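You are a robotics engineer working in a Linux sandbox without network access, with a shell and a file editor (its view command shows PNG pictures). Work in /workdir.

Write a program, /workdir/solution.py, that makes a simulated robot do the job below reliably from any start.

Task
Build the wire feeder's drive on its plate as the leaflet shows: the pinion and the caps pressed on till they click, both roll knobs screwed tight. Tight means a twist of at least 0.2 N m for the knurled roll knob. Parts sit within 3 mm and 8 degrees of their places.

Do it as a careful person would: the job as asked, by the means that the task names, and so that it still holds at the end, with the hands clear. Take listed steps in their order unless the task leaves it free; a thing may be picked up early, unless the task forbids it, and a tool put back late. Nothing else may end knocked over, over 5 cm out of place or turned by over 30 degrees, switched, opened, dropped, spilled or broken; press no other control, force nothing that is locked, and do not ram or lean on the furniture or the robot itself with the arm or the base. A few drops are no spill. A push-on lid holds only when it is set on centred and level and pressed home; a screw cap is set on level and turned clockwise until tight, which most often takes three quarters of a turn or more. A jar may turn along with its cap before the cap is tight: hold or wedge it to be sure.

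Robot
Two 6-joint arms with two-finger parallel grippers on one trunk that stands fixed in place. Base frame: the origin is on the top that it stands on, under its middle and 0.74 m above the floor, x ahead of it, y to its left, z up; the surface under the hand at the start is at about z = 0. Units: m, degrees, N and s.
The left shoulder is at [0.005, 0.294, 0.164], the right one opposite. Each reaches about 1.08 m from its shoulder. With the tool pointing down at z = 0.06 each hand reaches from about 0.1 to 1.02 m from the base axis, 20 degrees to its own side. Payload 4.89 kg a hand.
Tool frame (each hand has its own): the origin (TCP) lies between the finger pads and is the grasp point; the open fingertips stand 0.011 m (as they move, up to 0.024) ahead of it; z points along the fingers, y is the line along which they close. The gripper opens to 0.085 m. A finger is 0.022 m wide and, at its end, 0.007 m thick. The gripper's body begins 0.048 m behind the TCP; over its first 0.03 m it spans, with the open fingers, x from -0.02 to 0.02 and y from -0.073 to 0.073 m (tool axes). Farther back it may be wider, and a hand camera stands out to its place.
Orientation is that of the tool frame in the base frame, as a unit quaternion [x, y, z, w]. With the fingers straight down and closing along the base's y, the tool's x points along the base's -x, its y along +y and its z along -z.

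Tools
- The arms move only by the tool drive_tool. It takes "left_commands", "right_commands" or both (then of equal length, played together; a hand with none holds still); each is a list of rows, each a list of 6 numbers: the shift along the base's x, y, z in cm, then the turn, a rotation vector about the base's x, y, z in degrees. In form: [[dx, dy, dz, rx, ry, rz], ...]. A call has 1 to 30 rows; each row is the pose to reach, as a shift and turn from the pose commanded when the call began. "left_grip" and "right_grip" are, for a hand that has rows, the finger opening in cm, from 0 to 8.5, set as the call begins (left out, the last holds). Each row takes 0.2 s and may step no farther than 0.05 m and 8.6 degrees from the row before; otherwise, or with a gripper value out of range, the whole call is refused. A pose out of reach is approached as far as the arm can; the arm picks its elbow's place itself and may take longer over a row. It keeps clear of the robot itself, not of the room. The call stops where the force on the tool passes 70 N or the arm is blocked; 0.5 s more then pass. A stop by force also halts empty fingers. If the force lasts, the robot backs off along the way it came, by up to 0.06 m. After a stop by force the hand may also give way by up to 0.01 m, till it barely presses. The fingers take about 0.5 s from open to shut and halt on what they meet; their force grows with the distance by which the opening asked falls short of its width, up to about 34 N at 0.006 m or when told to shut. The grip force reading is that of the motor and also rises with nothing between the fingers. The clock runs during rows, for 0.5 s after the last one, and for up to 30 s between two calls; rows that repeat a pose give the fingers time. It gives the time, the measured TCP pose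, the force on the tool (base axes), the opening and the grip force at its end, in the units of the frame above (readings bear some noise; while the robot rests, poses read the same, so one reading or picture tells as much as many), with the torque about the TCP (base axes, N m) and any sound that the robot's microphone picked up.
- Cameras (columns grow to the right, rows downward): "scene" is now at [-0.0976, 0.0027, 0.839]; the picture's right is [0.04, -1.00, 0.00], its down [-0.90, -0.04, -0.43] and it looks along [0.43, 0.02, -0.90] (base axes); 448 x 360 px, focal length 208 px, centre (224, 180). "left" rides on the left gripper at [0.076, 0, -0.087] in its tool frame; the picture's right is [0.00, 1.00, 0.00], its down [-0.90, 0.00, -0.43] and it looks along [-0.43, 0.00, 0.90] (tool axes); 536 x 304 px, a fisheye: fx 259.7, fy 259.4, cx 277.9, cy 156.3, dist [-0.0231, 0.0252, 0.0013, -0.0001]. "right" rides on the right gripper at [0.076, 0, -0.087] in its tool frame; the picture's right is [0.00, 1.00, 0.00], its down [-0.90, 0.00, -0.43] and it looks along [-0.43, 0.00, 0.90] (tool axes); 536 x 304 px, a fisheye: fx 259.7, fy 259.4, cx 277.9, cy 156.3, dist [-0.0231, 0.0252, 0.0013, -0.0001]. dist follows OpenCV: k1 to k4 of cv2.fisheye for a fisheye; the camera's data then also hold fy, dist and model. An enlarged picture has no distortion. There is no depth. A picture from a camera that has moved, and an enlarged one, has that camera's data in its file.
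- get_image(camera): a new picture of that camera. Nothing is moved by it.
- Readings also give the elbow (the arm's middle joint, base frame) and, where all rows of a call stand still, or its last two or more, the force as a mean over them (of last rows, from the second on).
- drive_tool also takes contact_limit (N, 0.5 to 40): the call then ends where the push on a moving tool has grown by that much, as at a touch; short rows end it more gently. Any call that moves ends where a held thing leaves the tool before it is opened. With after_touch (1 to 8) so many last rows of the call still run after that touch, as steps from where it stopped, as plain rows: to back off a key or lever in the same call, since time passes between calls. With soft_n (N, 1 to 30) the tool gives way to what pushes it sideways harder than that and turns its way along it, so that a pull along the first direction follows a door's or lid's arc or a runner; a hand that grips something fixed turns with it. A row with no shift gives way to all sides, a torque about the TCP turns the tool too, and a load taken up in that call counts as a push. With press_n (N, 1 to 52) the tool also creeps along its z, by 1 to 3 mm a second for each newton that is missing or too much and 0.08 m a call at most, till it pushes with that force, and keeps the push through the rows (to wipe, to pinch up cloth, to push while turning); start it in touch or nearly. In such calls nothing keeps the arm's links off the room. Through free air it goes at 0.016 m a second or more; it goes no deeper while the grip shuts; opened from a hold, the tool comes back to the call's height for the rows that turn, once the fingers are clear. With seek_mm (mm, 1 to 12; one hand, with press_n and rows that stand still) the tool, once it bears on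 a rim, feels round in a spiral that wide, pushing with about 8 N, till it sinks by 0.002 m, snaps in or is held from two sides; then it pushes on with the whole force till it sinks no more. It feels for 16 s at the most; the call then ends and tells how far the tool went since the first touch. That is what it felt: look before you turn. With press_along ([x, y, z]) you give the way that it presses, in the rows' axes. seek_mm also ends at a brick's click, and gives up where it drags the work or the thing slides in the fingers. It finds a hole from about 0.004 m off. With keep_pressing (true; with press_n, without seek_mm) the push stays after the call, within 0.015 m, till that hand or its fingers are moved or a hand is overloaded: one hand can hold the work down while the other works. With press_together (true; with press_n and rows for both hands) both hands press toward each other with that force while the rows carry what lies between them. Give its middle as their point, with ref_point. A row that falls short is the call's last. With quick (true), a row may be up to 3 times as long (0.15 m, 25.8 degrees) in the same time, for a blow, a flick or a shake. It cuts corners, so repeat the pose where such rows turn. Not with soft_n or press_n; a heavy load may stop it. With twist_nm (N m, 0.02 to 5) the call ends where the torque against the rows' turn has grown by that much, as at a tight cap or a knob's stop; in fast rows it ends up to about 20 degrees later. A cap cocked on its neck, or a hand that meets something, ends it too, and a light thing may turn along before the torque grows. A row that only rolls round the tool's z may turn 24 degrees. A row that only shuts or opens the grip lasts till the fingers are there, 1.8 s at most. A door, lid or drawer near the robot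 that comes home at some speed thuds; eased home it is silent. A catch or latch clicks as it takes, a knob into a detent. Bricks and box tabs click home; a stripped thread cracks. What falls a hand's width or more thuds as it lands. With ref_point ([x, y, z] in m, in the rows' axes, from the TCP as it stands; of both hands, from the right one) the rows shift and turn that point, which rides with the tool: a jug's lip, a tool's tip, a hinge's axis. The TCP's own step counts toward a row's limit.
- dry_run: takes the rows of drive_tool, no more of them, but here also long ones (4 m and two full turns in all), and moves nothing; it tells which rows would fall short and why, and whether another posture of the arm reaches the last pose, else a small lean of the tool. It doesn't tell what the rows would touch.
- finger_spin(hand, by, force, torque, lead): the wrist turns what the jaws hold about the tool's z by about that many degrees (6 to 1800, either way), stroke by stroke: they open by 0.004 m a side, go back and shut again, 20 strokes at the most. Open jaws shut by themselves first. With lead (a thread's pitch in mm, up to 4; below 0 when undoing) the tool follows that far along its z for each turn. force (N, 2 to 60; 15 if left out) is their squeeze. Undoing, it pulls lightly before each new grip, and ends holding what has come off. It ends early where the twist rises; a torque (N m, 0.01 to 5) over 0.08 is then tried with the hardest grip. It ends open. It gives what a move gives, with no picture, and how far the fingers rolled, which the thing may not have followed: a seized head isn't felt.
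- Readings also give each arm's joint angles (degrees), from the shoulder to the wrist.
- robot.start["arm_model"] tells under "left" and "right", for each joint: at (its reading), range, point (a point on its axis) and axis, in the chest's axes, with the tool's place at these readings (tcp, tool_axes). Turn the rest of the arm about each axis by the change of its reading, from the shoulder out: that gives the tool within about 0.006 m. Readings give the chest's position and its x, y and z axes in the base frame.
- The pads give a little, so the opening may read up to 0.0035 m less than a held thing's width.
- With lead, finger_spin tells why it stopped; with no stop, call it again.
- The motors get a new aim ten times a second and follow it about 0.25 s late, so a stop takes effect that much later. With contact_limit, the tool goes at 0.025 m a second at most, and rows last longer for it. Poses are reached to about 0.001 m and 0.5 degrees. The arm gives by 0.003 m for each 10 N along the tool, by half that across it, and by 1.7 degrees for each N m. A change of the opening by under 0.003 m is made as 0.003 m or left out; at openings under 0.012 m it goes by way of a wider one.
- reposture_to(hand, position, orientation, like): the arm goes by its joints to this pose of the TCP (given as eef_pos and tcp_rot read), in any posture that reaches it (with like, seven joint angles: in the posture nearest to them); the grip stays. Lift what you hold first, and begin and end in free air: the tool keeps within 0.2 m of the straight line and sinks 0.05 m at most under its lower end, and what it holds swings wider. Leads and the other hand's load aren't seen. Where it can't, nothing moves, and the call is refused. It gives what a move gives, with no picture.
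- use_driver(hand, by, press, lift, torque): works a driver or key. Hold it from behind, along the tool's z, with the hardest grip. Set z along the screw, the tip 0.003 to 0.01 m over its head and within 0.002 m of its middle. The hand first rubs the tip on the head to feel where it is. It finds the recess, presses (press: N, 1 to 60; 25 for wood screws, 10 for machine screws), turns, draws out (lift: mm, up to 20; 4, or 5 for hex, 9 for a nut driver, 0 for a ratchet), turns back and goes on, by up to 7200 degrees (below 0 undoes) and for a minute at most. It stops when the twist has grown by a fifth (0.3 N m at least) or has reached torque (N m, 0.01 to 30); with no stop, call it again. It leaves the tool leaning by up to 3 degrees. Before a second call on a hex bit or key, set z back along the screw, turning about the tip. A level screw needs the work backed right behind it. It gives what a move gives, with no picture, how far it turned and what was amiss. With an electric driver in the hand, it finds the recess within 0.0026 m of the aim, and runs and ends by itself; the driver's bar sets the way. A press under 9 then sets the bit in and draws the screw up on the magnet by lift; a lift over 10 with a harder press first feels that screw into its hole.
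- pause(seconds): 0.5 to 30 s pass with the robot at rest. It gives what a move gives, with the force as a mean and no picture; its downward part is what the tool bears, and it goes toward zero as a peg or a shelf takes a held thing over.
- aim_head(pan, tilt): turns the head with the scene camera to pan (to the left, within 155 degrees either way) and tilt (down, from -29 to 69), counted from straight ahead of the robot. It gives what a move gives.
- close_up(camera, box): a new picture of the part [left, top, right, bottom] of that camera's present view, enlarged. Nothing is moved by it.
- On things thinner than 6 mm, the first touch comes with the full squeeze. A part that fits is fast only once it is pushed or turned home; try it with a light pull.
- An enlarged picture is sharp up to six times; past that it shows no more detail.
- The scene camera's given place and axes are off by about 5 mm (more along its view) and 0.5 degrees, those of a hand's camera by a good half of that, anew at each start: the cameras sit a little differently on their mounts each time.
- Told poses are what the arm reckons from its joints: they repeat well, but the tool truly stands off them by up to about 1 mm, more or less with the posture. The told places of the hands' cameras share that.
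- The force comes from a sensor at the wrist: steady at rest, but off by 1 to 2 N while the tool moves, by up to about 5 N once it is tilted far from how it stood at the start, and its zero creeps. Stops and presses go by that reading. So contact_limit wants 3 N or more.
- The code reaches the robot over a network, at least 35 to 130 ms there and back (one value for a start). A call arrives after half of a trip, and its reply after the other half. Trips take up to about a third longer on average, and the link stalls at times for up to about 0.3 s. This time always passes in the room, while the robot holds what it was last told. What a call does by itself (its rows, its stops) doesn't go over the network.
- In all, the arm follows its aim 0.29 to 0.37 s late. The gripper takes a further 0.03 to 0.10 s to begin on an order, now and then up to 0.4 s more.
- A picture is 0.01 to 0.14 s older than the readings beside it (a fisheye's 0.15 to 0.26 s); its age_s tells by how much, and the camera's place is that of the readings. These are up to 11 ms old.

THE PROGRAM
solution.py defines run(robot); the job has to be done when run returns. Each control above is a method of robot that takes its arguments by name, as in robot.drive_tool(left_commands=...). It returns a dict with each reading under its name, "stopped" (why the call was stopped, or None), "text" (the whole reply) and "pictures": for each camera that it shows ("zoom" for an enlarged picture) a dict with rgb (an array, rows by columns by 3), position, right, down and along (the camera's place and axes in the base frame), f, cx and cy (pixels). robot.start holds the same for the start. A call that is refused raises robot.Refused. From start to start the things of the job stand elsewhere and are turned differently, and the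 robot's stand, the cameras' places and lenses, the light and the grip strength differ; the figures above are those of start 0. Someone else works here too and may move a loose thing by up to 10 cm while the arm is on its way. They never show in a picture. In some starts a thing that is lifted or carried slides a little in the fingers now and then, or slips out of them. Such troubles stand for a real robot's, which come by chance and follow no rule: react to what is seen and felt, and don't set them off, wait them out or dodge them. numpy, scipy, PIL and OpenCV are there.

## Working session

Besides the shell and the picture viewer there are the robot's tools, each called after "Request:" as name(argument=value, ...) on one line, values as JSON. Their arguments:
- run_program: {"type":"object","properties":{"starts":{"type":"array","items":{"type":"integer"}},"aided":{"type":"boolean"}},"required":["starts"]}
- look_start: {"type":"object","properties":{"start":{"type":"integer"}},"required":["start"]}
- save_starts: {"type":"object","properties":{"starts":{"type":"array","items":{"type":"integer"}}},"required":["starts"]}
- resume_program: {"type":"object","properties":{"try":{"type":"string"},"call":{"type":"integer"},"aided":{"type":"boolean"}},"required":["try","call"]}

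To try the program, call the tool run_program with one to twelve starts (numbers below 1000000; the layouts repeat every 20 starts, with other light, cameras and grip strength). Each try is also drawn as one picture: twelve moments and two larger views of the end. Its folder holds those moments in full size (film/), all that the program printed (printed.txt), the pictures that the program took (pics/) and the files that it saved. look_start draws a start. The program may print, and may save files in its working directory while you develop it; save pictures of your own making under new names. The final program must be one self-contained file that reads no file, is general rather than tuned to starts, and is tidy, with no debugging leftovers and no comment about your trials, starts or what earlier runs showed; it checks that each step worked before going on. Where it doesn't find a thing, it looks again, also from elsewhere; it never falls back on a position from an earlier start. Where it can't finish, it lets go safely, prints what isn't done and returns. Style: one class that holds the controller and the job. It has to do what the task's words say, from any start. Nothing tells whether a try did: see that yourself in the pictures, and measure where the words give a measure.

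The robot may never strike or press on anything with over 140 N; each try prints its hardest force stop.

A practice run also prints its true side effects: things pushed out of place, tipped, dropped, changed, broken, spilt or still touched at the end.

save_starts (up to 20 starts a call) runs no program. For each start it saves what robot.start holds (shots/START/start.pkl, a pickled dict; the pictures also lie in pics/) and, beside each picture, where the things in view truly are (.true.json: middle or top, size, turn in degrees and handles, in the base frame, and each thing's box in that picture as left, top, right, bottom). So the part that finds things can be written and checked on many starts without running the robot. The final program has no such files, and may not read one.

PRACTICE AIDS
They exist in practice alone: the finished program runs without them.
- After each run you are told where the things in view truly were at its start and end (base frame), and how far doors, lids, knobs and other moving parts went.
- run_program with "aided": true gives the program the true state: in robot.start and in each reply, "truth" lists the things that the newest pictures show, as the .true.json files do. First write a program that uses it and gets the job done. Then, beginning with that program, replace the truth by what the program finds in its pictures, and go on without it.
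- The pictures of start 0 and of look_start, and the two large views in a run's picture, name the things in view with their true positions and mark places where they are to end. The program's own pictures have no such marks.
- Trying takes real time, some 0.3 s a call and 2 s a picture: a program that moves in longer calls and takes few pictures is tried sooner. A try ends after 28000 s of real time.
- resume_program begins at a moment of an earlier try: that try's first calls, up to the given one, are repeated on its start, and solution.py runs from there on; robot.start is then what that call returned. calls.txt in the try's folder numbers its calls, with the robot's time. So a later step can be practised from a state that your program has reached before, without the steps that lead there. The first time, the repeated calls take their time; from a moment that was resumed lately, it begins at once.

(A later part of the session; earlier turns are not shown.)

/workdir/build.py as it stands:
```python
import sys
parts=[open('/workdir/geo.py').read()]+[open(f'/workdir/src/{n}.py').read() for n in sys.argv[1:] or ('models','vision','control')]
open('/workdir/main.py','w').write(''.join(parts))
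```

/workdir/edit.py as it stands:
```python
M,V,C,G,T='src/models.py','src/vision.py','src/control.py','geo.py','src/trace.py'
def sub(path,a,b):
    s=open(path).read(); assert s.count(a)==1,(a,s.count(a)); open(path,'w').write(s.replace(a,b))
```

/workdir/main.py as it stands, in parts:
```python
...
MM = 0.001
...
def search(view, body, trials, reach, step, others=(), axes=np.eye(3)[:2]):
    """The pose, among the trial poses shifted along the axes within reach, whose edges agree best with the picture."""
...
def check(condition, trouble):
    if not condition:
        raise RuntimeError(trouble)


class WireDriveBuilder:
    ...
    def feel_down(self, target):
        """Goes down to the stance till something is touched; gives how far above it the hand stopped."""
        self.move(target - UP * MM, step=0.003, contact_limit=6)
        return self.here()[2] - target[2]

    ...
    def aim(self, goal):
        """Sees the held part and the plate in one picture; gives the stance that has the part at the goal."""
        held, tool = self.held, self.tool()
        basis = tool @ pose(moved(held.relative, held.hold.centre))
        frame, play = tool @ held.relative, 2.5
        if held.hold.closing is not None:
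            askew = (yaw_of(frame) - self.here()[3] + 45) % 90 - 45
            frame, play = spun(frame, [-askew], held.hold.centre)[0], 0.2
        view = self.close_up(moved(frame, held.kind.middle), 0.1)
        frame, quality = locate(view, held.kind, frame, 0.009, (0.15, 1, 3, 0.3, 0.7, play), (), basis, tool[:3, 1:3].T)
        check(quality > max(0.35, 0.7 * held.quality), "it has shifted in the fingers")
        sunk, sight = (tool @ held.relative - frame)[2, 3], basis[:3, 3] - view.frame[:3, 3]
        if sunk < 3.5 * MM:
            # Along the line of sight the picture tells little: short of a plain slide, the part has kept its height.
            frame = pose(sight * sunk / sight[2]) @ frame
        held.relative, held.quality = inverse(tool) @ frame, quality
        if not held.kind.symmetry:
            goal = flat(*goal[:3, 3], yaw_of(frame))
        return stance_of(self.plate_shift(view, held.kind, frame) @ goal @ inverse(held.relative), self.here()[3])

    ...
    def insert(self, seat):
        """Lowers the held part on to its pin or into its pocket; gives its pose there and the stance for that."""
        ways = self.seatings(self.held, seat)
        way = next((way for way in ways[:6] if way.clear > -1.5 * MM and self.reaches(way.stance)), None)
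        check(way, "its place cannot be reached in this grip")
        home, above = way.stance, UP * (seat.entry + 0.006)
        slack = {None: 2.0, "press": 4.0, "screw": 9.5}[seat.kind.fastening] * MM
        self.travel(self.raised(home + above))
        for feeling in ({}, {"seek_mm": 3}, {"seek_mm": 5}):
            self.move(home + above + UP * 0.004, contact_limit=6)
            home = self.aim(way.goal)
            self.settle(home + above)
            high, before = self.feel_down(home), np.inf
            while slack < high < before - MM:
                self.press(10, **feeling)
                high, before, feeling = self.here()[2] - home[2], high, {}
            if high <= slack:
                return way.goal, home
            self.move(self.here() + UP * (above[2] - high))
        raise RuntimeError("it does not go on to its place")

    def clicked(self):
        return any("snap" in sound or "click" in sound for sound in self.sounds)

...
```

```bash
cd /workdir && grep -n -B12 -A10 "locate aim o112" runs/039_start418/log.txt | cut -c1-230; grep -n -B8 -A3 "locate aim o100" runs/030_start214/log.txt | cut -c1-230;  grep -n -B8 -A3 "locate aim o95" runs/039_start412/log.txt | cut -c1-230; grep -n -B14 "locate aim o132" runs/039_start411/log.txt | cut -c1-230; rm -f tmp/a.png; python - <<'E'
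import cv2,glob,numpy as np
fs=[glob.glob(f'runs/{r}/o{n:03d}_*.jpg')[0] for r,n in (('039_start418',111),('039_start418',112),('039_start412',94),('039_start412',95),('039_start411',131),('039_start411',132))]
ims=[cv2.resize(cv2.imread(f),(450,450)) for f in fs]
cv2.imwrite('tmp/a.png',np.vstack([np.hstack(ims[0::2]),np.hstack(ims[1::2])]))
E
```

```text
389-1176.3  1865   feel_down (-0.8, 0.0376)
390-1179.2  1870   pick 0.0267
391-1179.2  1872   spare_place ([449.6, -309.8, 29.5, 0.0, -14.9], 0.0)
392-1186.5  1883   feel_down (5.1, 0.0267)
393-1189.4  1886   set_aside [449.8, -310.4, 74.1, -0.3, -14.8]
394-1192.7  1893   observe ('o110', 6, 'guesses', [], 'ODD', [('axle cap', [521.3, -256.5, 7.0], 'tilt', 0.0, 'score', 0.92, 'truth', ([-142.3, 609.5, -0.0], 0, None)), ('roll knob', [445.5, -309.4, 8.9], 'tilt', 0.0, 'score', 0.8
395-1192.7  1893   look_at ('right', [444.5, -309.7, 8.9], [434.7, -313.7, 181.0, 16.0, -12.4], True) cpu 2.1
396-1192.7  1893   find ('roll knob', [445.5, -309.4, 8.9], 'tilt', 0.0, 'score', 0.89, 'truth', ([-230.5, 581.4, 0.1], 0, None)) cpu 2.1
397-1192.7  1902   plan_fitting ([445.5, -309.4, 30.5, 0.0, 0.0], np.float64(4.0), 0.027) cpu 3.7
398-1201.3  1905     locate pick o111 q 0.90 shift [-0.0, -0.1, 0.0] yaw 0.7 tilt 0.0 truth ([-230.5, 581.5, 0.1], 0, None)
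399-1206.0  1909   feel_down (-1.5, 0.037)
400-1208.9  1911   pick 0.0264
401:1215.5  1921     locate aim o112 q 0.91 shift [-0.3, 0.3, 6.8] yaw -0.4 tilt 0.4 truth ([-75.7, 233.8, -115.1], 0, None)
402-1215.5  1921   aim ([287.5, 35.2, 120.5, 48.8, -0.0], 3.6)
403-1221.2  1926   feel_down (2.0, 0.0264)
404-1223.6  1929   call ('drive_tool', 5, '', None, None, [288.1, 35.2, 122.5], [-1.5, -0.9, 6.2], 0.0264)
405-1276.0  1983   call ('finger_spin', None, '', None, 720.0, [289.7, 38.3, 119.5], [-0.7, 0.0, 0.4], 0.0396)
406-1328.8  2054   call ('finger_spin', None, '', None, 720.0, [290.0, 38.0, 118.5], [-0.9, 0.1, 0.9], 0.0396)
407-1381.0  2114   call ('finger_spin', None, '', None, 720.0, [290.0, 38.2, 118.0], [-1.1, -0.2, 1.2], 0.0409)
408-1398.9  2138   call ('finger_spin', None, 'the twist at the wrist rose to the torque asked for', None, 110.0, [289.7, 38.0, 120.1], [-1.0, -0.2, 0.7], 0.0409)
409-1401.8  2142     locate seated o113 q 0.85 shift [0.0, 0.0, -0.1] yaw 1.3 tilt 0.2 truth ([-75.5, 233.3, -90.4], 0, None)
410-1401.8  2142   seated True
411-1403.1  2143 SEAT 15 right roll knob
286- 828.4  1201 SEAT 14 left roll knob
287- 832.2  1210   observe ('o98', 6, 'guesses', [], 'ODD', [('roll knob', [350.2, -208.6, 8.9], 'tilt', 0.0, 'score', 0.74, 'truth', ([-93.2, 521.6, 0.1], 0, None))])
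288- 832.2  1210   look_at ('right', [349.5, -208.4, 8.9], [311.0, -236.2, 174.9, 36.2, -0.3], True)
289- 832.2  1210   find ('roll knob', [350.2, -208.6, 8.9], 'tilt', 0.0, 'score', 0.74, 'truth', ([-93.2, 521.6, 0.1], 0, None))
290- 832.2  1216   plan_fitting ([350.2, -208.6, 30.5, 10.0, 0.0], np.float64(4.0), 0.027) cpu 2.9
291- 839.6  1221     locate pick o99 q 0.89 shift [-0.2, 0.0, 0.0] yaw -0.8 tilt 0.0 truth ([-93.0, 521.6, 0.1], 0, None)
292- 844.3  1225   feel_down (-0.9, 0.0369)
293- 847.2  1230   pick 0.0267
294: 852.8  1242     locate aim o100 q 0.81 shift [-0.4, 0.4, 3.8] yaw 24.6 tilt 0.2 truth ([-32.2, 275.1, -112.0], 0, None)
295- 852.8  1242   aim ([288.3, 36.2, 120.3, 47.4, -0.0], 3.8)
296- 858.1  1249   feel_down (5.5, 0.0267)
297- 860.4  1253   call ('drive_tool', 5, '', None, None, [288.4, 36.3, 125.7], [-1.4, -0.5, 5.1], 0.0267)
323-1097.0  1864   set_aside [468.0, 304.2, 73.7, -0.1, -15.4]
324-1100.6  1870   observe ('o93', 6, 'guesses', []) cpu 2.1
325-1100.6  1870   look_at ('left', [463.7, 304.2, 8.9], [454.0, 307.3, 181.6, -15.8, -12.0], True) cpu 2.2
326-1100.6  1870   find ('roll knob', [463.2, 304.2, 8.9], 'tilt', 0.0, 'score', 0.77, 'truth', ([0.8, -0.2, 0.1], 0, None)) cpu 2.2
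327-1100.6  1881   plan_fitting ([463.2, 304.2, 30.5, 0.0, 0.0], np.float64(4.0), 0.027) cpu 4.4
328-1110.0  1885     locate pick o94 q 0.92 shift [0.7, -0.2, 0.0] yaw 24.3 tilt 0.0 truth ([0.1, -0.0, 0.1], 0, None)
329-1114.8  1889   feel_down (-1.1, 0.0376)
330-1117.6  1893   pick 0.0269
331:1123.8  1906     locate aim o95 q 0.96 shift [-0.1, -0.1, 3.1] yaw 0.9 tilt 0.4 truth ([0.6, 0.5, -0.1], 0, None)
332-1123.8  1906   aim ([288.5, 39.6, 120.3, -42.2, 0.1], 6.9)
333-1129.2  1912   feel_down (5.3, 0.0269)
334-1131.5  1915   call ('drive_tool', 5, '', None, None, [288.6, 39.8, 125.6], [-1.7, -0.2, 3.2], 0.0269)
473-1758.6  2618   pick 0.0168
474-1758.6  2619   spare_place ([480.5, -399.8, 20.5, -20.0, -65.0], 69.0)
475-1768.1  2632   feel_down (4.2, 0.0168)
476-1771.0  2635   set_aside [480.4, -399.7, 64.8, -20.0, -65.0]
477-1775.4  2641   observe ('o129', 1, 'guesses', [0.77, 0.64, 0.62, 0.57]) cpu 2.2
478-1775.4  2641   look_at ('right', [459.0, -392.1, 17.2], [447.0, -393.3, 180.7, 3.9, -11.9], True) cpu 2.4
479-1780.7  2648   observe ('o130', 1, 'guesses', [0.64, 0.73, 0.63, 0.63]) cpu 1.9
480-1780.7  2648   look_at ('right', [459.0, -392.1, 17.2], [547.9, -385.9, 158.1, 4.1, -45.0], True) cpu 2.1
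481-1780.7  2648   examine ('pivot cap', [425.5, -373.3, 7.0], 'tilt', 0.0, 'score', 0.6, 'truth', None) cpu 4.6
482-1780.7  2648   find ('pivot cap', [425.5, -373.3, 7.0], 'tilt', 0.0, 'score', 0.6, 'truth', None) cpu 4.6
483-1780.7  2656   plan_fitting ([425.5, -373.3, 26.9, -10.0, 0.0], np.float64(4.0), 0.017) cpu 4.5
484-1791.1  2660     locate pick o131 q 0.55 shift [-0.3, -1.0, 0.0] yaw 0.0 tilt 0.0 truth None
485-1796.5  2664   feel_down (-1.0, 0.0268)
486-1799.3  2669   pick 0.0144
487:1806.2  2682     locate aim o132 q 0.54 shift [1.0, -1.2, 8.3] yaw 0.0 tilt 0.2 truth None
```

View /workdir/tmp/a.png

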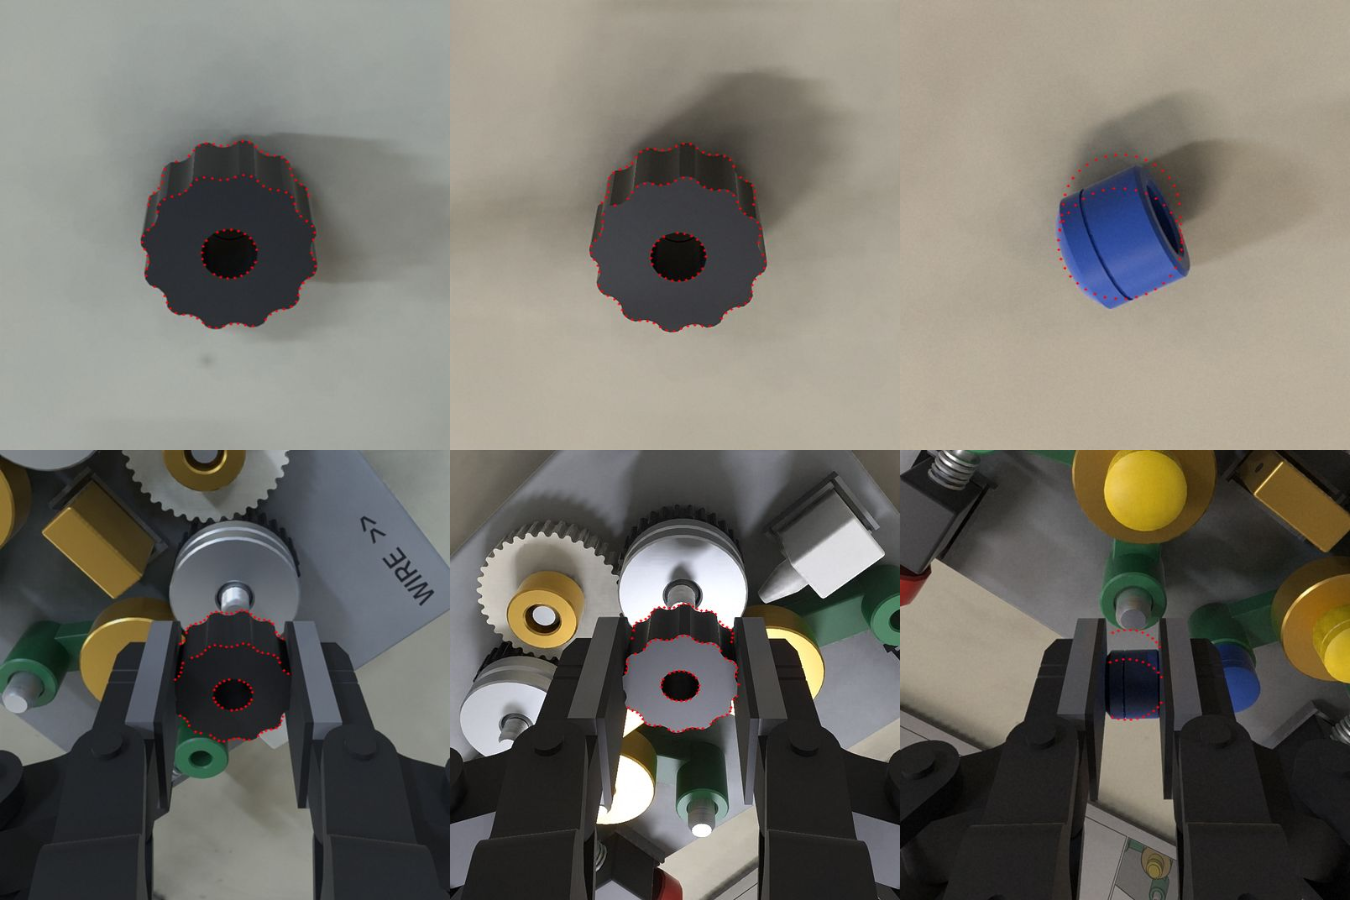

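```bash
cd /workdir && cat > tmp/drop.py <<'E'
import glob,re,os
for f in sorted(glob.glob('runs/0[234]*_start*/log.txt')):
    L=open(f).read().split('\n'); seat=''
    for i,l in enumerate(L):
        m=re.search(r'SEAT (\d+) (.*)',l)
        if m: seat=m[2]
        m=re.search(r'  aim \(\[(.*?)\]',l)
        if m and 'feel_down' in L[i+1]:
            home=eval(m[1])[2]; touched=float(re.search(r'feel_down \((-?[\d.]+)',L[i+1])[1]); high=touched; j=i+2
            while "call ('drive_tool', 10" in L[j]:
                high=eval(re.search(r'None, (\[-?\d.*?\])',L[j])[1])[2]-home; j+=1
            slack=4 if 'cap' in seat or 'pinion' in seat else 9.5 if 'knob' in seat else 2
            if slack<high<=slack+2.5 and touched-high>4:
                t=lambda s:(re.search(r'truth (.*)',s) or [0,''])[1][:28]
                print(f[5:-8],'%-22s'%seat,'touched %.1f high %.1f'%(touched,high),'truth before',t(L[i-1]),'| next',L[j][13:34].strip(),t(L[j]))
E
python tmp/drop.py
```

```text
022_start8 left axle cap          touched 15.6 high 5.7 truth before ([-1.6, 0.9, 3.6], 2, None) | next locate aim o95 q ([-1.5, 1.0, 2.1], 3, None)
028_start119 centre guide           touched 6.5 high 2.2 truth before ([-1.0, -1.1, -0.2], 1, np.f | next locate aim o50 q ([-1.6, 0.7, -1.6], 1, np.fl
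028_start119 centre guide           touched 6.9 high 2.1 truth before ([-1.6, 0.7, -1.6], 1, np.fl | next locate aim o51 q ([-1.5, 1.5, -2.0], 1, np.fl
028_start119 centre guide           touched 7.0 high 2.6 truth before ([-1.5, 1.5, -2.0], 1, np.fl | next !! insert RuntimeEr 
035_start400 left spring tensioner  touched 8.5 high 2.6 truth before ([3.4, 1.5, -1.6], 5, np.flo | next !! insert RuntimeEr 
039_start402 outlet guide           touched 7.2 high 3.1 truth before ([1.9, 1.8, -4.6], 2, np.flo | next locate aim o38 q ([0.9, 1.1, -2.4], 2, np.flo
039_start402 outlet guide           touched 8.2 high 3.3 truth before ([0.9, 1.1, -2.4], 2, np.flo | next !! insert RuntimeEr 
039_start402 right feed roll        touched 15.5 high 2.3 truth before ([-0.3, 0.6, 0.2], 0, None) | next locate aim o81 q ([1.5, 0.4, -3.9], 1, None)
039_start418 inlet guide            touched 7.9 high 2.7 truth before ([1.4, -1.1, 0.6], 1, np.flo | next locate aim o37 q ([1.8, -3.1, -4.6], 1, np.fl
041_start2006 outlet guide           touched 8.6 high 3.5 truth before ([-0.3, 0.3, -2.5], 4, np.fl | next locate aim o33 q ([-0.1, 1.2, -3.0], 4, np.fl
041_start2006 outlet guide           touched 8.5 high 3.5 truth before ([-0.1, 1.2, -3.0], 4, np.fl | next !! insert RuntimeEr 
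041_start2006 outlet guide           touched 8.5 high 3.2 truth before ([-0.3, 1.6, -3.7], 2, np.fl | next locate aim o39 q ([-0.8, 1.5, -3.5], 2, np.fl
041_start2006 outlet guide           touched 8.4 high 3.3 truth before ([-0.8, 1.5, -3.5], 2, np.fl | next !! insert RuntimeEr 
```

```bash
cd /workdir && python - <<'E'
from edit import *
sub(C,'''        check(quality > max(0.35, 0.7 * held.quality), "it has shifted in the fingers")
        sunk, sight = (tool @ held.relative - frame)[2, 3], basis[:3, 3] - view.frame[:3, 3]
''','''        sunk, sight = (tool @ held.relative - frame)[2, 3], basis[:3, 3] - view.frame[:3, 3]
        check(quality > max(0.35, 0.7 * held.quality) and sunk > -4.5 * MM, "it has shifted in the fingers")
''')
sub(C,'''            high, before = self.feel_down(home), np.inf
''','''            touched = self.feel_down(home)
            high, before = touched, np.inf
''')
sub(C,'''            if high <= slack:
                return way.goal, home
''','''            # A part that sits low in the fingers leaves the hand high even when it has dropped in or clicked home.
            if high <= max(slack, min(4.5 * MM, touched - 4 * MM)) or self.clicked():
                return way.goal, home
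''')
E
python build.py && diff main.py old/v9/main.py; cp main.py solution.py; python -c "import solution"
```

```text
1489a1490
>         check(quality > max(0.35, 0.7 * held.quality), "it has shifted in the fingers")
1491d1491
<         check(quality > max(0.35, 0.7 * held.quality) and sunk > -4.5 * MM, "it has shifted in the fingers")
1519,1520c1519
<             touched = self.feel_down(home)
<             high, before = touched, np.inf
---
>             high, before = self.feel_down(home), np.inf
1524,1525c1523
<             # A part that sits low in the fingers leaves the hand high even when it has dropped in or clicked home.
<             if high <= max(slack, min(4.5 * MM, touched - 4 * MM)) or self.clicked():
---
>             if high <= slack:
```

Request:
run_program(starts=[2010,2011,2012,2013,2014,2015,2016,2017,2018,2019,2026,2025])

```text
start 2010: the program ran to its end; ended at 1789 s after 729 calls; force stops 0; side effects: none; picture: runs/042_start2010/film.png
truly, at the start (base frame, m): centre wire guide middle [0.157, -0.061, 0.014], turned -103.0 degrees; inlet wire guide middle [0.174, 0.182, 0.013], turned -96.0 degrees; outlet wire guide middle [0.221, -0.288, 0.013], turned -97.0 degrees; roll gear middle [0.443, 0.104, 0.005], turned -99.0 degrees; grooved feed roll middle [0.335, 0.234, 0.007], turned -90.0 degrees; plain pressure roll middle [0.348, 0.32, 0.007], turned -94.0 degrees; left pressure arm middle [0.442, 0.222, 0.017], turned -62.0 degrees; spring tensioner middle [0.248, 0.438, 0.012], turned -102.0 degrees; roll gear middle [0.43, -0.064, 0.005], turned -97.0 degrees; grooved feed roll middle [0.312, -0.244, 0.007], turned -80.0 degrees; plain pressure roll middle [0.35, -0.312, 0.007], turned -120.0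 degrees; right pressure arm middle [0.399, -0.161, 0.017], turned -127.0 degrees; spring tensioner middle [0.486, -0.403, 0.012], turned -115.0 degrees; motor pinion middle [0.293, 0.147, 0.011], turned -116.0 degrees; knurled roll knob middle [0.183, 0.267, 0.009], turned -70.0 degrees; axle cap middle [0.436, 0.365, 0.007], turned -56.0 degrees
truly, at the end (base frame, m): centre wire guide middle [0.31, 0.0, 0.08], turned -90.0 degrees; inlet wire guide middle [0.31, 0.072, 0.079], turned -90.0 degrees; outlet wire guide middle [0.31, -0.072, 0.079], turned 90.0 degrees; roll gear middle [0.29, -0.038, 0.071], turned -154.0 degrees; grooved feed roll middle [0.29, -0.038, 0.083], turned -168.0 degrees; plain pressure roll middle [0.33, -0.038, 0.083], turned -102.0 degrees; left pressure arm middle [0.346, 0.05, 0.083], turned -90.0 degrees; spring tensioner middle [0.383, -0.082, 0.078], turned -90.0 degrees; roll gear middle [0.29, 0.038, 0.071], turned -178.0 degrees; grooved feed roll middle [0.29, 0.038, 0.083], turned -88.0 degrees; plain pressure roll middle [0.331, 0.038, 0.083], turned -111.0 degrees; right pressure arm middle [0.345, -0.05, 0.083], turned -90.0 degrees; spring tensioner middle [0.383, 0.082, 0.078], turned -90.0 degrees; motor pinion middle [0.268, 0.0, 0.077], turned -101.0 degrees; knurled roll knob middle [0.29, -0.038, 0.099], turned -99.0 degrees; axle cap middle [0.33, -0.038, 0.098], turned -111.0 degrees
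left pressure arm: it has shifted in the fingers
The wire drive is built.

start 2011: the program ran to its end; ended at 1705 s after 753 calls; force stops 0; side effects: none; picture: runs/042_start2011/film.png
truly, at the start (base frame, m): centre wire guide middle [0.211, -0.195, 0.014], turned -126.0 degrees; inlet wire guide middle [0.248, 0.219, 0.013], turned -107.0 degrees; outlet wire guide middle [0.17, -0.254, 0.013], turned -115.0 degrees; roll gear middle [0.422, 0.085, 0.005], turned -103.0 degrees; grooved feed roll middle [0.318, 0.254, 0.007], turned -101.0 degrees; plain pressure roll middle [0.349, 0.329, 0.007], turned -114.0 degrees; left pressure arm middle [0.432, 0.187, 0.017], turned -79.0 degrees; spring tensioner middle [0.367, 0.411, 0.012], turned -58.0 degrees; roll gear middle [0.327, -0.185, 0.005], turned -61.0 degrees; grooved feed roll middle [0.349, -0.272, 0.007], turned -81.0 degrees; plain pressure roll middle [0.347, -0.333, 0.007], turned -101.0 degrees; right pressure arm middle [0.467, -0.183, 0.017], turned -106.0 degrees; spring tensioner middle [0.471, -0.321, 0.012], turned -91.0 degrees; motor pinion middle [0.193, 0.096, 0.011], turned -107.0 degrees; knurled roll knob middle [0.19, 0.265, 0.009], turned -113.0 degrees; axle cap middle [0.423, 0.329, 0.007], turned -79.0 degrees
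truly, at the end (base frame, m): centre wire guide middle [0.31, 0.0, 0.08], turned -90.0 degrees; inlet wire guide middle [0.31, 0.072, 0.079], turned -90.0 degrees; outlet wire guide middle [0.31, -0.073, 0.079], turned 90.0 degrees; roll gear middle [0.29, 0.038, 0.071], turned 164.0 degrees; grooved feed roll middle [0.29, -0.038, 0.083], turned 180.0 degrees; plain pressure roll middle [0.33, -0.038, 0.083], turned -122.0 degrees; left pressure arm middle [0.346, 0.05, 0.083], turned -91.0 degrees; spring tensioner middle [0.383, -0.082, 0.078], turned -90.0 degrees; roll gear middle [0.29, -0.038, 0.071], turned 12.0 degrees; grooved feed roll middle [0.29, 0.038, 0.083], turned 7.0 degrees; plain pressure roll middle [0.331, 0.038, 0.083], turned -92.0 degrees; right pressure arm middle [0.346, -0.05, 0.083], turned -90.0 degrees; spring tensioner middle [0.383, 0.082, 0.078], turned -90.0 degrees; motor pinion middle [0.268, 0.0, 0.077], turned -104.0 degrees; knurled roll knob middle [0.29, -0.038, 0.099], turned -154.0 degrees; axle cap middle [0.33, -0.038, 0.098], turned -135.0 degrees
right roll gear: it slipped out of the fingers
left axle cap: it slipped out of the fingers
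The wire drive is built.

start 2012: the program ran to its end; ended at 1700 s after 743 calls; force stops 0; side effects: none; picture: runs/042_start2012/film.png
truly, at the start (base frame, m): centre wire guide middle [0.235, -0.15, 0.014], turned -68.0 degrees; inlet wire guide middle [0.218, 0.225, 0.013], turned -104.0 degrees; outlet wire guide middle [0.169, -0.137, 0.013], turned -116.0 degrees; roll gear middle [0.421, 0.068, 0.005], turned -55.0 degrees; grooved feed roll middle [0.322, 0.265, 0.007], turned -105.0 degrees; plain pressure roll middle [0.362, 0.338, 0.007], turned -79.0 degrees; left pressure arm middle [0.49, 0.211, 0.017], turned -101.0 degrees; spring tensioner middle [0.478, 0.332, 0.012], turned -115.0 degrees; roll gear middle [0.346, -0.158, 0.005], turned -114.0 degrees; grooved feed roll middle [0.314, -0.227, 0.007], turned -88.0 degrees; plain pressure roll middle [0.361, -0.304, 0.007], turned -108.0 degrees; right pressure arm middle [0.427, -0.153, 0.017], turned -92.0 degrees; spring tensioner middle [0.443, -0.381, 0.012], turned -125.0 degrees; motor pinion middle [0.183, 0.102, 0.011], turned -61.0 degrees; axle cap middle [0.383, 0.251, 0.007], turned -102.0 degrees; pivot cap middle [0.208, 0.339, 0.007], turned -81.0 degrees
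truly, at the end (base frame, m): centre wire guide middle [0.31, 0.0, 0.08], turned -90.0 degrees; inlet wire guide middle [0.31, 0.073, 0.079], turned -90.0 degrees; outlet wire guide middle [0.31, -0.073, 0.079], turned 91.0 degrees; roll gear middle [0.29, 0.038, 0.071], turned -146.0 degrees; grooved feed roll middle [0.29, -0.038, 0.083], turned 167.0 degrees; plain pressure roll middle [0.33, -0.038, 0.083], turned 93.0 degrees; left pressure arm middle [0.345, 0.05, 0.083], turned -90.0 degrees; spring tensioner middle [0.383, -0.082, 0.078], turned -90.0 degrees; roll gear middle [0.29, -0.038, 0.071], turned -77.0 degrees; grooved feed roll middle [0.29, 0.038, 0.083], turned 37.0 degrees; plain pressure roll middle [0.33, 0.037, 0.083], turned -110.0 degrees; right pressure arm middle [0.346, -0.05, 0.083], turned -90.0 degrees; spring tensioner middle [0.383, 0.082, 0.078], turned -90.0 degrees; motor pinion middle [0.268, 0.0, 0.077], turned -60.0 degrees; knurled roll knob middle [0.29, 0.038, 0.099], turned -96.0 degrees; axle cap middle [0.33, -0.038, 0.098], turned -138.0 degrees
left feed roll: it slipped out of the fingers
The wire drive is built.

start 2013: the program ran to its end; ended at 2062 s after 803 calls; force stops 0; side effects: none; picture: runs/042_start2013/film.png
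truly, at the start (base frame, m): centre wire guide middle [0.294, -0.177, 0.014], turned -55.0 degrees; inlet wire guide middle [0.171, 0.211, 0.013], turned -73.0 degrees; outlet wire guide middle [0.271, -0.236, 0.013], turned -97.0 degrees; roll gear middle [0.346, 0.178, 0.005], turned -98.0 degrees; grooved feed roll middle [0.349, 0.236, 0.007], turned -92.0 degrees; plain pressure roll middle [0.318, 0.315, 0.007], turned -101.0 degrees; left pressure arm middle [0.477, 0.19, 0.017], turned -99.0 degrees; spring tensioner middle [0.448, 0.388, 0.012], turned -84.0 degrees; roll gear middle [0.208, -0.049, 0.005], turned -83.0 degrees; grooved feed roll middle [0.32, -0.273, 0.007], turned -94.0 degrees; plain pressure roll middle [0.337, -0.336, 0.007], turned -112.0 degrees; right pressure arm middle [0.46, -0.24, 0.017], turned -72.0 degrees; spring tensioner middle [0.486, -0.332, 0.012], turned -109.0 degrees; motor pinion middle [0.13, 0.088, 0.011], turned -99.0 degrees; knurled roll knob middle [0.254, 0.32, 0.009], turned -95.0 degrees; axle cap middle [0.49, 0.296, 0.007], turned -97.0 degrees
truly, at the end (base frame, m): centre wire guide middle [0.31, 0.0, 0.08], turned -89.0 degrees; inlet wire guide middle [0.31, 0.072, 0.079], turned -90.0 degrees; outlet wire guide middle [0.31, -0.072, 0.079], turned 90.0 degrees; roll gear middle [0.29, -0.038, 0.071], turned -124.0 degrees; grooved feed roll middle [0.29, -0.038, 0.083], turned -169.0 degrees; plain pressure roll middle [0.33, -0.038, 0.083], turned -109.0 degrees; left pressure arm middle [0.346, 0.05, 0.083], turned -90.0 degrees; spring tensioner middle [0.383, -0.082, 0.078], turned -91.0 degrees; roll gear middle [0.29, 0.038, 0.071], turned -172.0 degrees; grooved feed roll middle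 [0.29, 0.038, 0.083], turned -9.0 degrees; plain pressure roll middle [0.331, 0.038, 0.083], turned 77.0 degrees; right pressure arm middle [0.345, -0.05, 0.083], turned -89.0 degrees; spring tensioner middle [0.383, 0.082, 0.078], turned -90.0 degrees; motor pinion middle [0.268, 0.0, 0.077], turned -95.0 degrees; knurled roll knob middle [0.29, -0.038, 0.099], turned 172.0 degrees; axle cap middle [0.33, -0.038, 0.098], turned -141.0 degrees
centre guide: it slipped out of the fingers
inlet guide: it slipped out of the fingers
right roll knob: it is no longer where it was seen
The wire drive is built.

start 2014: the program ran to its end; ended at 1632 s after 645 calls; force stops 0; side effects: none; picture: runs/042_start2014/film.png
truly, at the start (base frame, m): centre wire guide middle [0.337, -0.151, 0.014], turned -69.0 degrees; inlet wire guide middle [0.153, 0.166, 0.013], turned -115.0 degrees; outlet wire guide middle [0.173, -0.169, 0.013], turned -63.0 degrees; roll gear middle [0.348, 0.134, 0.005], turned -92.0 degrees; grooved feed roll middle [0.356, 0.251, 0.007], turned -79.0 degrees; plain pressure roll middle [0.339, 0.315, 0.007], turned -83.0 degrees; left pressure arm middle [0.446, 0.208, 0.017], turned -109.0 degrees; spring tensioner middle [0.483, 0.392, 0.012], turned -98.0 degrees; roll gear middle [0.217, -0.052, 0.005], turned -106.0 degrees; grooved feed roll middle [0.322, -0.27, 0.007], turned -85.0 degrees; plain pressure roll middle [0.32, -0.34, 0.007], turned -87.0 degrees; right pressure arm middle [0.414, -0.232, 0.017], turned -85.0 degrees; spring tensioner middle [0.392, -0.384, 0.012], turned -109.0 degrees; motor pinion middle [0.181, 0.093, 0.011], turned -87.0 degrees; knurled roll knob middle [0.257, 0.313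, 0.009], turned -77.0 degrees; axle cap middle [0.423, 0.314, 0.007], turned -110.0 degrees
truly, at the end (base frame, m): centre wire guide middle [0.31, 0.0, 0.08], turned -90.0 degrees; inlet wire guide middle [0.31, 0.072, 0.079], turned -90.0 degrees; outlet wire guide middle [0.31, -0.072, 0.079], turned 90.0 degrees; roll gear middle [0.29, -0.038, 0.071], turned -146.0 degrees; grooved feed roll middle [0.29, -0.038, 0.083], turned -157.0 degrees; plain pressure roll middle [0.33, -0.038, 0.083], turned -95.0 degrees; left pressure arm middle [0.346, 0.051, 0.083], turned -91.0 degrees; spring tensioner middle [0.383, -0.082, 0.078], turned -90.0 degrees; roll gear middle [0.29, 0.038, 0.071], turned 166.0 degrees; grooved feed roll middle [0.29, 0.038, 0.083], turned -82.0 degrees; plain pressure roll middle [0.331, 0.039, 0.083], turned -79.0 degrees; right pressure arm middle [0.346, -0.05, 0.083], turned -90.0 degrees; spring tensioner middle [0.383, 0.082, 0.078], turned -90.0 degrees; motor pinion middle [0.268, 0.0, 0.077], turned -85.0 degrees; knurled roll knob middle [0.29, -0.038, 0.099], turned -150.0 degrees; axle cap middle [0.33, -0.038, 0.098], turned -150.0 degrees
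right roll gear: it slipped out of the fingers
right roll gear: it is not in the fingers
The wire drive is built.

start 2015: the program ran to its end; ended at 1767 s after 761 calls; force stops 0; side effects: none; picture: runs/042_start2015/film.png
truly, at the start (base frame, m): centre wire guide middle [0.294, -0.184, 0.014], turned -98.0 degrees; inlet wire guide middle [0.153, 0.168, 0.013], turned -58.0 degrees; outlet wire guide middle [0.361, -0.149, 0.013], turned -61.0 degrees; roll gear middle [0.431, 0.088, 0.005], turned -85.0 degrees; grooved feed roll middle [0.314, 0.241, 0.007], turned -105.0 degrees; plain pressure roll middle [0.34, 0.339, 0.007], turned -116.0 degrees; left pressure arm middle [0.418, 0.221, 0.017], turned -109.0 degrees; spring tensioner middle [0.405, 0.408, 0.012], turned -86.0 degrees; roll gear middle [0.21, -0.059, 0.005], turned -69.0 degrees; grooved feed roll middle [0.328, -0.239, 0.007], turned -105.0 degrees; plain pressure roll middle [0.323, -0.307, 0.007], turned -112.0 degrees; right pressure arm middle [0.445, -0.192, 0.017], turned -69.0 degrees; spring tensioner middle [0.43, -0.285, 0.012], turned -94.0 degrees; motor pinion middle [0.176, 0.045, 0.011], turned -108.0 degrees; knurled roll knob middle [0.155, 0.327, 0.009], turned -77.0 degrees; axle cap middle [0.492, 0.283, 0.007], turned -106.0 degrees
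truly, at the end (base frame, m): centre wire guide middle [0.31, 0.0, 0.08], turned -91.0 degrees; inlet wire guide middle [0.31, 0.072, 0.079], turned -90.0 degrees; outlet wire guide middle [0.31, -0.072, 0.079], turned 90.0 degrees; roll gear middle [0.29, -0.038, 0.071], turned -154.0 degrees; grooved feed roll middle [0.29, -0.038, 0.083], turned 172.0 degrees; plain pressure roll middle [0.33, -0.038, 0.083], turned -123.0 degrees; left pressure arm middle [0.345, 0.05, 0.083], turned -89.0 degrees; spring tensioner middle [0.383, -0.082, 0.078], turned -90.0 degrees; roll gear middle [0.29, 0.038, 0.071], turned -124.0 degrees; grooved feed roll middle [0.29, 0.038, 0.083], turned -24.0 degrees; plain pressure roll middle [0.33, 0.038, 0.083], turned -113.0 degrees; right pressure arm middle [0.345, -0.05, 0.083], turned -90.0 degrees; spring tensioner middle [0.383, 0.082, 0.078], turned -90.0 degrees; motor pinion middle [0.268, 0.0, 0.077], turned -119.0 degrees; knurled roll knob middle [0.29, -0.038, 0.099], turned 101.0 degrees; axle cap middle [0.33, -0.038, 0.098], turned -149.0 degrees
left roll gear: it slipped out of the fingers
outlet guide: it is not in the fingers
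right pressure roll: it slipped out of the fingers
The wire drive is built.

start 2016: the program ran to its end; ended at 1519 s after 675 calls; force stops 0; side effects: none; picture: runs/042_start2016/film.png
truly, at the start (base frame, m): centre wire guide middle [0.136, -0.119, 0.014], turned -126.0 degrees; inlet wire guide middle [0.169, 0.168, 0.013], turned -51.0 degrees; outlet wire guide middle [0.256, -0.269, 0.013], turned -69.0 degrees; roll gear middle [0.416, 0.099, 0.005], turned -104.0 degrees; grooved feed roll middle [0.36, 0.23, 0.007], turned -91.0 degrees; plain pressure roll middle [0.342, 0.307, 0.007], turned -91.0 degrees; left pressure arm middle [0.434, 0.239, 0.017], turned -96.0 degrees; spring tensioner middle [0.435, 0.393, 0.012], turned -74.0 degrees; roll gear middle [0.218, -0.192, 0.005], turned -112.0 degrees; grooved feed roll middle [0.344, -0.224, 0.007], turned -90.0 degrees; plain pressure roll middle [0.33, -0.338, 0.007], turned -76.0 degrees; right pressure arm middle [0.431, -0.227, 0.017], turned -98.0 degrees; spring tensioner middle [0.319, -0.423, 0.012], turned -80.0 degrees; motor pinion middle [0.176, 0.054, 0.011], turned -60.0 degrees; knurled roll knob middle [0.19, 0.251, 0.009], turned -52.0 degrees; axle cap middle [0.497, 0.338, 0.007], turned -105.0 degrees
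truly, at the end (base frame, m): centre wire guide middle [0.31, 0.0, 0.08], turned -90.0 degrees; inlet wire guide middle [0.31, 0.072, 0.079], turned -90.0 degrees; outlet wire guide middle [0.31, -0.073, 0.079], turned 90.0 degrees; roll gear middle [0.29, 0.038, 0.071], turned 143.0 degrees; grooved feed roll middle [0.29, -0.038, 0.083], turned -172.0 degrees; plain pressure roll middle [0.331, -0.038, 0.083], turned -89.0 degrees; left pressure arm middle [0.345, 0.05, 0.083], turned -90.0 degrees; spring tensioner middle [0.383, -0.082, 0.078], turned -90.0 degrees; roll gear middle [0.29, -0.038, 0.071], turned -56.0 degrees; grooved feed roll middle [0.29, 0.038, 0.083], turned -98.0 degrees; plain pressure roll middle [0.33, 0.038, 0.083], turned -69.0 degrees; right pressure arm middle [0.346, -0.05, 0.083], turned -90.0 degrees; spring tensioner middle [0.383, 0.082, 0.078], turned -90.0 degrees; motor pinion middle [0.268, 0.0, 0.077], turned -58.0 degrees; knurled roll knob middle [0.29, 0.038, 0.099], turned -99.0 degrees; axle cap middle [0.33, -0.039, 0.098], turned -160.0 degrees
The wire drive is built.

start 2017: the program ran to its end; ended at 1621 s after 700 calls; force stops 0; side effects: none; picture: runs/042_start2017/film.png
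truly, at the start (base frame, m): centre wire guide middle [0.238, -0.202, 0.014], turned -88.0 degrees; inlet wire guide middle [0.261, 0.177, 0.013], turned -63.0 degrees; outlet wire guide middle [0.139, -0.13, 0.013], turned -109.0 degrees; roll gear middle [0.205, 0.112, 0.005], turned -82.0 degrees; grooved feed roll middle [0.325, 0.276, 0.007], turned -53.0 degrees; plain pressure roll middle [0.214, 0.242, 0.007], turned -98.0 degrees; left pressure arm middle [0.409, 0.2, 0.017], turned -64.0 degrees; spring tensioner middle [0.35, 0.353, 0.012], turned -105.0 degrees; roll gear middle [0.32, -0.125, 0.005], turned -57.0 degrees; grooved feed roll middle [0.336, -0.235, 0.007], turned -105.0 degrees; plain pressure roll middle [0.214, -0.259, 0.007], turned -115.0 degrees; right pressure arm middle [0.414, -0.211, 0.017], turned -106.0 degrees; spring tensioner middle [0.492, -0.388, 0.012], turned -75.0 degrees; motor pinion middle [0.323, 0.16, 0.011], turned -79.0 degrees; knurled roll knob middle [0.157, 0.257, 0.009], turned -115.0 degrees; axle cap middle [0.439, 0.351, 0.007], turned -102.0 degrees
truly, at the end (base frame, m): centre wire guide middle [0.31, 0.0, 0.08], turned -90.0 degrees; inlet wire guide middle [0.31, 0.073, 0.079], turned -90.0 degrees; outlet wire guide middle [0.31, -0.073, 0.079], turned 90.0 degrees; roll gear middle [0.29, 0.038, 0.071], turned -132.0 degrees; grooved feed roll middle [0.29, -0.038, 0.083], turned -143.0 degrees; plain pressure roll middle [0.331, -0.038, 0.083], turned -86.0 degrees; left pressure arm middle [0.346, 0.05, 0.083], turned -91.0 degrees; spring tensioner middle [0.383, -0.082, 0.078], turned -90.0 degrees; roll gear middle [0.29, -0.038, 0.071], turned -58.0 degrees; grooved feed roll middle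 [0.29, 0.038, 0.083], turned 157.0 degrees; plain pressure roll middle [0.33, 0.038, 0.083], turned 53.0 degrees; right pressure arm middle [0.346, -0.05, 0.083], turned -90.0 degrees; spring tensioner middle [0.383, 0.082, 0.078], turned -90.0 degrees; motor pinion middle [0.268, 0.0, 0.077], turned -101.0 degrees; knurled roll knob middle [0.29, -0.038, 0.099], turned -104.0 degrees; axle cap middle [0.331, -0.038, 0.098], turned -154.0 degrees
The wire drive is built.

start 2018: the program ran to its end; ended at 1558 s after 658 calls; force stops 0; side effects: none; picture: runs/042_start2018/film.png
truly, at the start (base frame, m): centre wire guide middle [0.181, -0.031, 0.014], turned -83.0 degrees; inlet wire guide middle [0.146, 0.233, 0.013], turned -51.0 degrees; outlet wire guide middle [0.165, -0.188, 0.013], turned -67.0 degrees; roll gear middle [0.473, 0.102, 0.005], turned -116.0 degrees; grooved feed roll middle [0.315, 0.238, 0.007], turned -78.0 degrees; plain pressure roll middle [0.321, 0.316, 0.007], turned -83.0 degrees; left pressure arm middle [0.419, 0.246, 0.017], turned -60.0 degrees; spring tensioner middle [0.361, 0.406, 0.012], turned -86.0 degrees; roll gear middle [0.311, -0.172, 0.005], turned -104.0 degrees; grooved feed roll middle [0.347, -0.25, 0.007], turned -89.0 degrees; plain pressure roll middle [0.345, -0.319, 0.007], turned -78.0 degrees; right pressure arm middle [0.421, -0.129, 0.017], turned -86.0 degrees; spring tensioner middle [0.413, -0.412, 0.012], turned -63.0 degrees; motor pinion middle [0.145, 0.06, 0.011], turned -109.0 degrees; knurled roll knob middle [0.215, 0.272, 0.009], turned -94.0 degrees; axle cap middle [0.379, 0.353, 0.007], turned -109.0 degrees
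truly, at the end (base frame, m): centre wire guide middle [0.31, 0.0, 0.08], turned -90.0 degrees; inlet wire guide middle [0.31, 0.072, 0.079], turned -90.0 degrees; outlet wire guide middle [0.31, -0.072, 0.079], turned 90.0 degrees; roll gear middle [0.29, -0.038, 0.071], turned -174.0 degrees; grooved feed roll middle [0.29, -0.038, 0.083], turned -69.0 degrees; plain pressure roll middle [0.331, -0.038, 0.083], turned -91.0 degrees; left pressure arm middle [0.346, 0.05, 0.083], turned -90.0 degrees; spring tensioner middle [0.383, -0.082, 0.078], turned -90.0 degrees; roll gear middle [0.29, 0.038, 0.071], turned -46.0 degrees; grooved feed roll middle [0.29, 0.038, 0.083], turned -11.0 degrees; plain pressure roll middle [0.33, 0.038, 0.083], turned -70.0 degrees; right pressure arm middle [0.346, -0.05, 0.083], turned -90.0 degrees; spring tensioner middle [0.383, 0.082, 0.078], turned -90.0 degrees; motor pinion middle [0.268, 0.0, 0.077], turned -95.0 degrees; knurled roll knob middle [0.29, -0.038, 0.099], turned -148.0 degrees; axle cap middle [0.331, -0.038, 0.098], turned -163.0 degrees
The wire drive is built.

start 2019: the program ran to its end; ended at 1700 s after 704 calls; force stops 0; side effects: none; picture: runs/042_start2019/film.png
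truly, at the start (base frame, m): centre wire guide middle [0.156, -0.118, 0.014], turned -60.0 degrees; inlet wire guide middle [0.233, 0.204, 0.013], turned -72.0 degrees; outlet wire guide middle [0.207, -0.187, 0.013], turned -55.0 degrees; roll gear middle [0.354, 0.16, 0.005], turned -99.0 degrees; grooved feed roll middle [0.356, 0.243, 0.007], turned -105.0 degrees; plain pressure roll middle [0.317, 0.309, 0.007], turned -83.0 degrees; left pressure arm middle [0.435, 0.159, 0.017], turned -96.0 degrees; spring tensioner middle [0.441, 0.394, 0.012], turned -59.0 degrees; roll gear middle [0.32, -0.16, 0.005], turned -121.0 degrees; grooved feed roll middle [0.329, -0.257, 0.007], turned -108.0 degrees; plain pressure roll middle [0.368, -0.318, 0.007], turned -90.0 degrees; right pressure arm middle [0.43, -0.211, 0.017], turned -111.0 degrees; spring tensioner middle [0.404, -0.39, 0.012], turned -127.0 degrees; motor pinion middle [0.212, 0.128, 0.011], turned -120.0 degrees; knurled roll knob middle [0.203, 0.281, 0.009], turned -111.0 degrees; axle cap middle [0.434, 0.276, 0.007], turned -67.0 degrees
truly, at the end (base frame, m): centre wire guide middle [0.31, 0.0, 0.08], turned -90.0 degrees; inlet wire guide middle [0.31, 0.073, 0.079], turned -90.0 degrees; outlet wire guide middle [0.31, -0.072, 0.079], turned 90.0 degrees; roll gear middle [0.29, -0.038, 0.071], turned -126.0 degrees; grooved feed roll middle [0.29, -0.038, 0.083], turned 173.0 degrees; plain pressure roll middle [0.33, -0.038, 0.083], turned -91.0 degrees; left pressure arm middle [0.346, 0.05, 0.083], turned -90.0 degrees; spring tensioner middle [0.383, -0.082, 0.078], turned -90.0 degrees; roll gear middle [0.29, 0.038, 0.071], turned -94.0 degrees; grooved feed roll middle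 [0.29, 0.038, 0.083], turned -117.0 degrees; plain pressure roll middle [0.331, 0.038, 0.083], turned -81.0 degrees; right pressure arm middle [0.345, -0.05, 0.083], turned -90.0 degrees; spring tensioner middle [0.383, 0.082, 0.078], turned -90.0 degrees; motor pinion middle [0.268, 0.0, 0.077], turned -126.0 degrees; knurled roll knob middle [0.29, -0.038, 0.099], turned -128.0 degrees; axle cap middle [0.33, -0.038, 0.098], turned -118.0 degrees
inlet guide: it slipped out of the fingers
The wire drive is built.

start 2026: the program ran to its end; ended at 1727 s after 664 calls; force stops 0; side effects: none; picture: runs/042_start2026/film.png
truly, at the start (base frame, m): centre wire guide middle [0.166, -0.113, 0.014], turned -69.0 degrees; inlet wire guide middle [0.238, 0.224, 0.013], turned -77.0 degrees; outlet wire guide middle [0.22, -0.287, 0.013], turned -76.0 degrees; roll gear middle [0.362, 0.18, 0.005], turned -94.0 degrees; grooved feed roll middle [0.318, 0.26, 0.007], turned -72.0 degrees; plain pressure roll middle [0.324, 0.34, 0.007], turned -61.0 degrees; left pressure arm middle [0.458, 0.159, 0.017], turned -97.0 degrees; spring tensioner middle [0.389, 0.419, 0.012], turned -109.0 degrees; roll gear middle [0.332, -0.187, 0.005], turned -67.0 degrees; grooved feed roll middle [0.321, -0.253, 0.007], turned -99.0 degrees; plain pressure roll middle [0.323, -0.322, 0.007], turned -99.0 degrees; right pressure arm middle [0.411, -0.204, 0.017], turned -107.0 degrees; spring tensioner middle [0.335, -0.389, 0.012], turned -96.0 degrees; motor pinion middle [0.185, 0.156, 0.011], turned -69.0 degrees; knurled roll knob middle [0.19, 0.34, 0.009], turned -86.0 degrees; axle cap middle [0.548, 0.208, 0.007], turned -81.0 degrees
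truly, at the end (base frame, m): centre wire guide middle [0.31, 0.0, 0.08], turned -90.0 degrees; inlet wire guide middle [0.31, 0.072, 0.079], turned -90.0 degrees; outlet wire guide middle [0.31, -0.073, 0.079], turned 90.0 degrees; roll gear middle [0.29, -0.038, 0.071], turned -164.0 degrees; grooved feed roll middle [0.29, -0.038, 0.083], turned -150.0 degrees; plain pressure roll middle [0.33, -0.039, 0.083], turned -69.0 degrees; left pressure arm middle [0.346, 0.05, 0.083], turned -91.0 degrees; spring tensioner middle [0.383, -0.082, 0.078], turned -90.0 degrees; roll gear middle [0.29, 0.038, 0.071], turned -10.0 degrees; grooved feed roll middle [0.29, 0.038, 0.083], turned -18.0 degrees; plain pressure roll middle [0.33, 0.038, 0.083], turned -91.0 degrees; right pressure arm middle [0.345, -0.05, 0.083], turned -90.0 degrees; spring tensioner middle [0.383, 0.082, 0.078], turned -90.0 degrees; motor pinion middle [0.268, 0.0, 0.077], turned -76.0 degrees; knurled roll knob middle [0.29, -0.038, 0.099], turned -110.0 degrees; axle cap middle [0.33, -0.038, 0.098], turned -94.0 degrees
right roll gear: it is no longer where it was seen
outlet guide: it slipped out of the fingers
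The wire drive is built.

start 2025: the program ran to its end; ended at 1515 s after 636 calls; force stops 0; side effects: none; picture: runs/042_start2025/film.png
truly, at the start (base frame, m): centre wire guide middle [0.168, -0.114, 0.014], turned -102.0 degrees; inlet wire guide middle [0.265, 0.26, 0.013], turned -52.0 degrees; outlet wire guide middle [0.154, -0.169, 0.013], turned -94.0 degrees; roll gear middle [0.328, 0.146, 0.005], turned -97.0 degrees; grooved feed roll middle [0.325, 0.238, 0.007], turned -102.0 degrees; plain pressure roll middle [0.347, 0.329, 0.007], turned -70.0 degrees; left pressure arm middle [0.411, 0.223, 0.017], turned -103.0 degrees; spring tensioner middle [0.378, 0.383, 0.012], turned -86.0 degrees; roll gear middle [0.208, -0.051, 0.005], turned -81.0 degrees; grooved feed roll middle [0.343, -0.232, 0.007], turned -86.0 degrees; plain pressure roll middle [0.362, -0.312, 0.007], turned -80.0 degrees; right pressure arm middle [0.413, -0.193, 0.017], turned -94.0 degrees; spring tensioner middle [0.476, -0.417, 0.012], turned -91.0 degrees; motor pinion middle [0.149, 0.15, 0.011], turned -69.0 degrees; knurled roll knob middle [0.17, 0.283, 0.009], turned -118.0 degrees; axle cap middle [0.482, 0.327, 0.007], turned -104.0 degrees
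truly, at the end (base frame, m): centre wire guide middle [0.31, 0.0, 0.08], turned -90.0 degrees; inlet wire guide middle [0.31, 0.072, 0.079], turned -90.0 degrees; outlet wire guide middle [0.31, -0.073, 0.079], turned 90.0 degrees; roll gear middle [0.29, -0.038, 0.071], turned -102.0 degrees; grooved feed roll middle [0.29, -0.038, 0.083], turned 179.0 degrees; plain pressure roll middle [0.331, -0.038, 0.083], turned -77.0 degrees; left pressure arm middle [0.345, 0.05, 0.083], turned -90.0 degrees; spring tensioner middle [0.383, -0.082, 0.078], turned -90.0 degrees; roll gear middle [0.29, 0.038, 0.071], turned -170.0 degrees; grooved feed roll middle [0.29, 0.038, 0.083], turned 174.0 degrees; plain pressure roll middle [0.33, 0.038, 0.083], turned -82.0 degrees; right pressure arm middle [0.346, -0.05, 0.083], turned -90.0 degrees; spring tensioner middle [0.383, 0.082, 0.078], turned -90.0 degrees; motor pinion middle [0.268, 0.0, 0.077], turned -76.0 degrees; knurled roll knob middle [0.29, -0.038, 0.099], turned -167.0 degrees; axle cap middle [0.33, -0.038, 0.098], turned -160.0 degrees
The wire drive is built.
```

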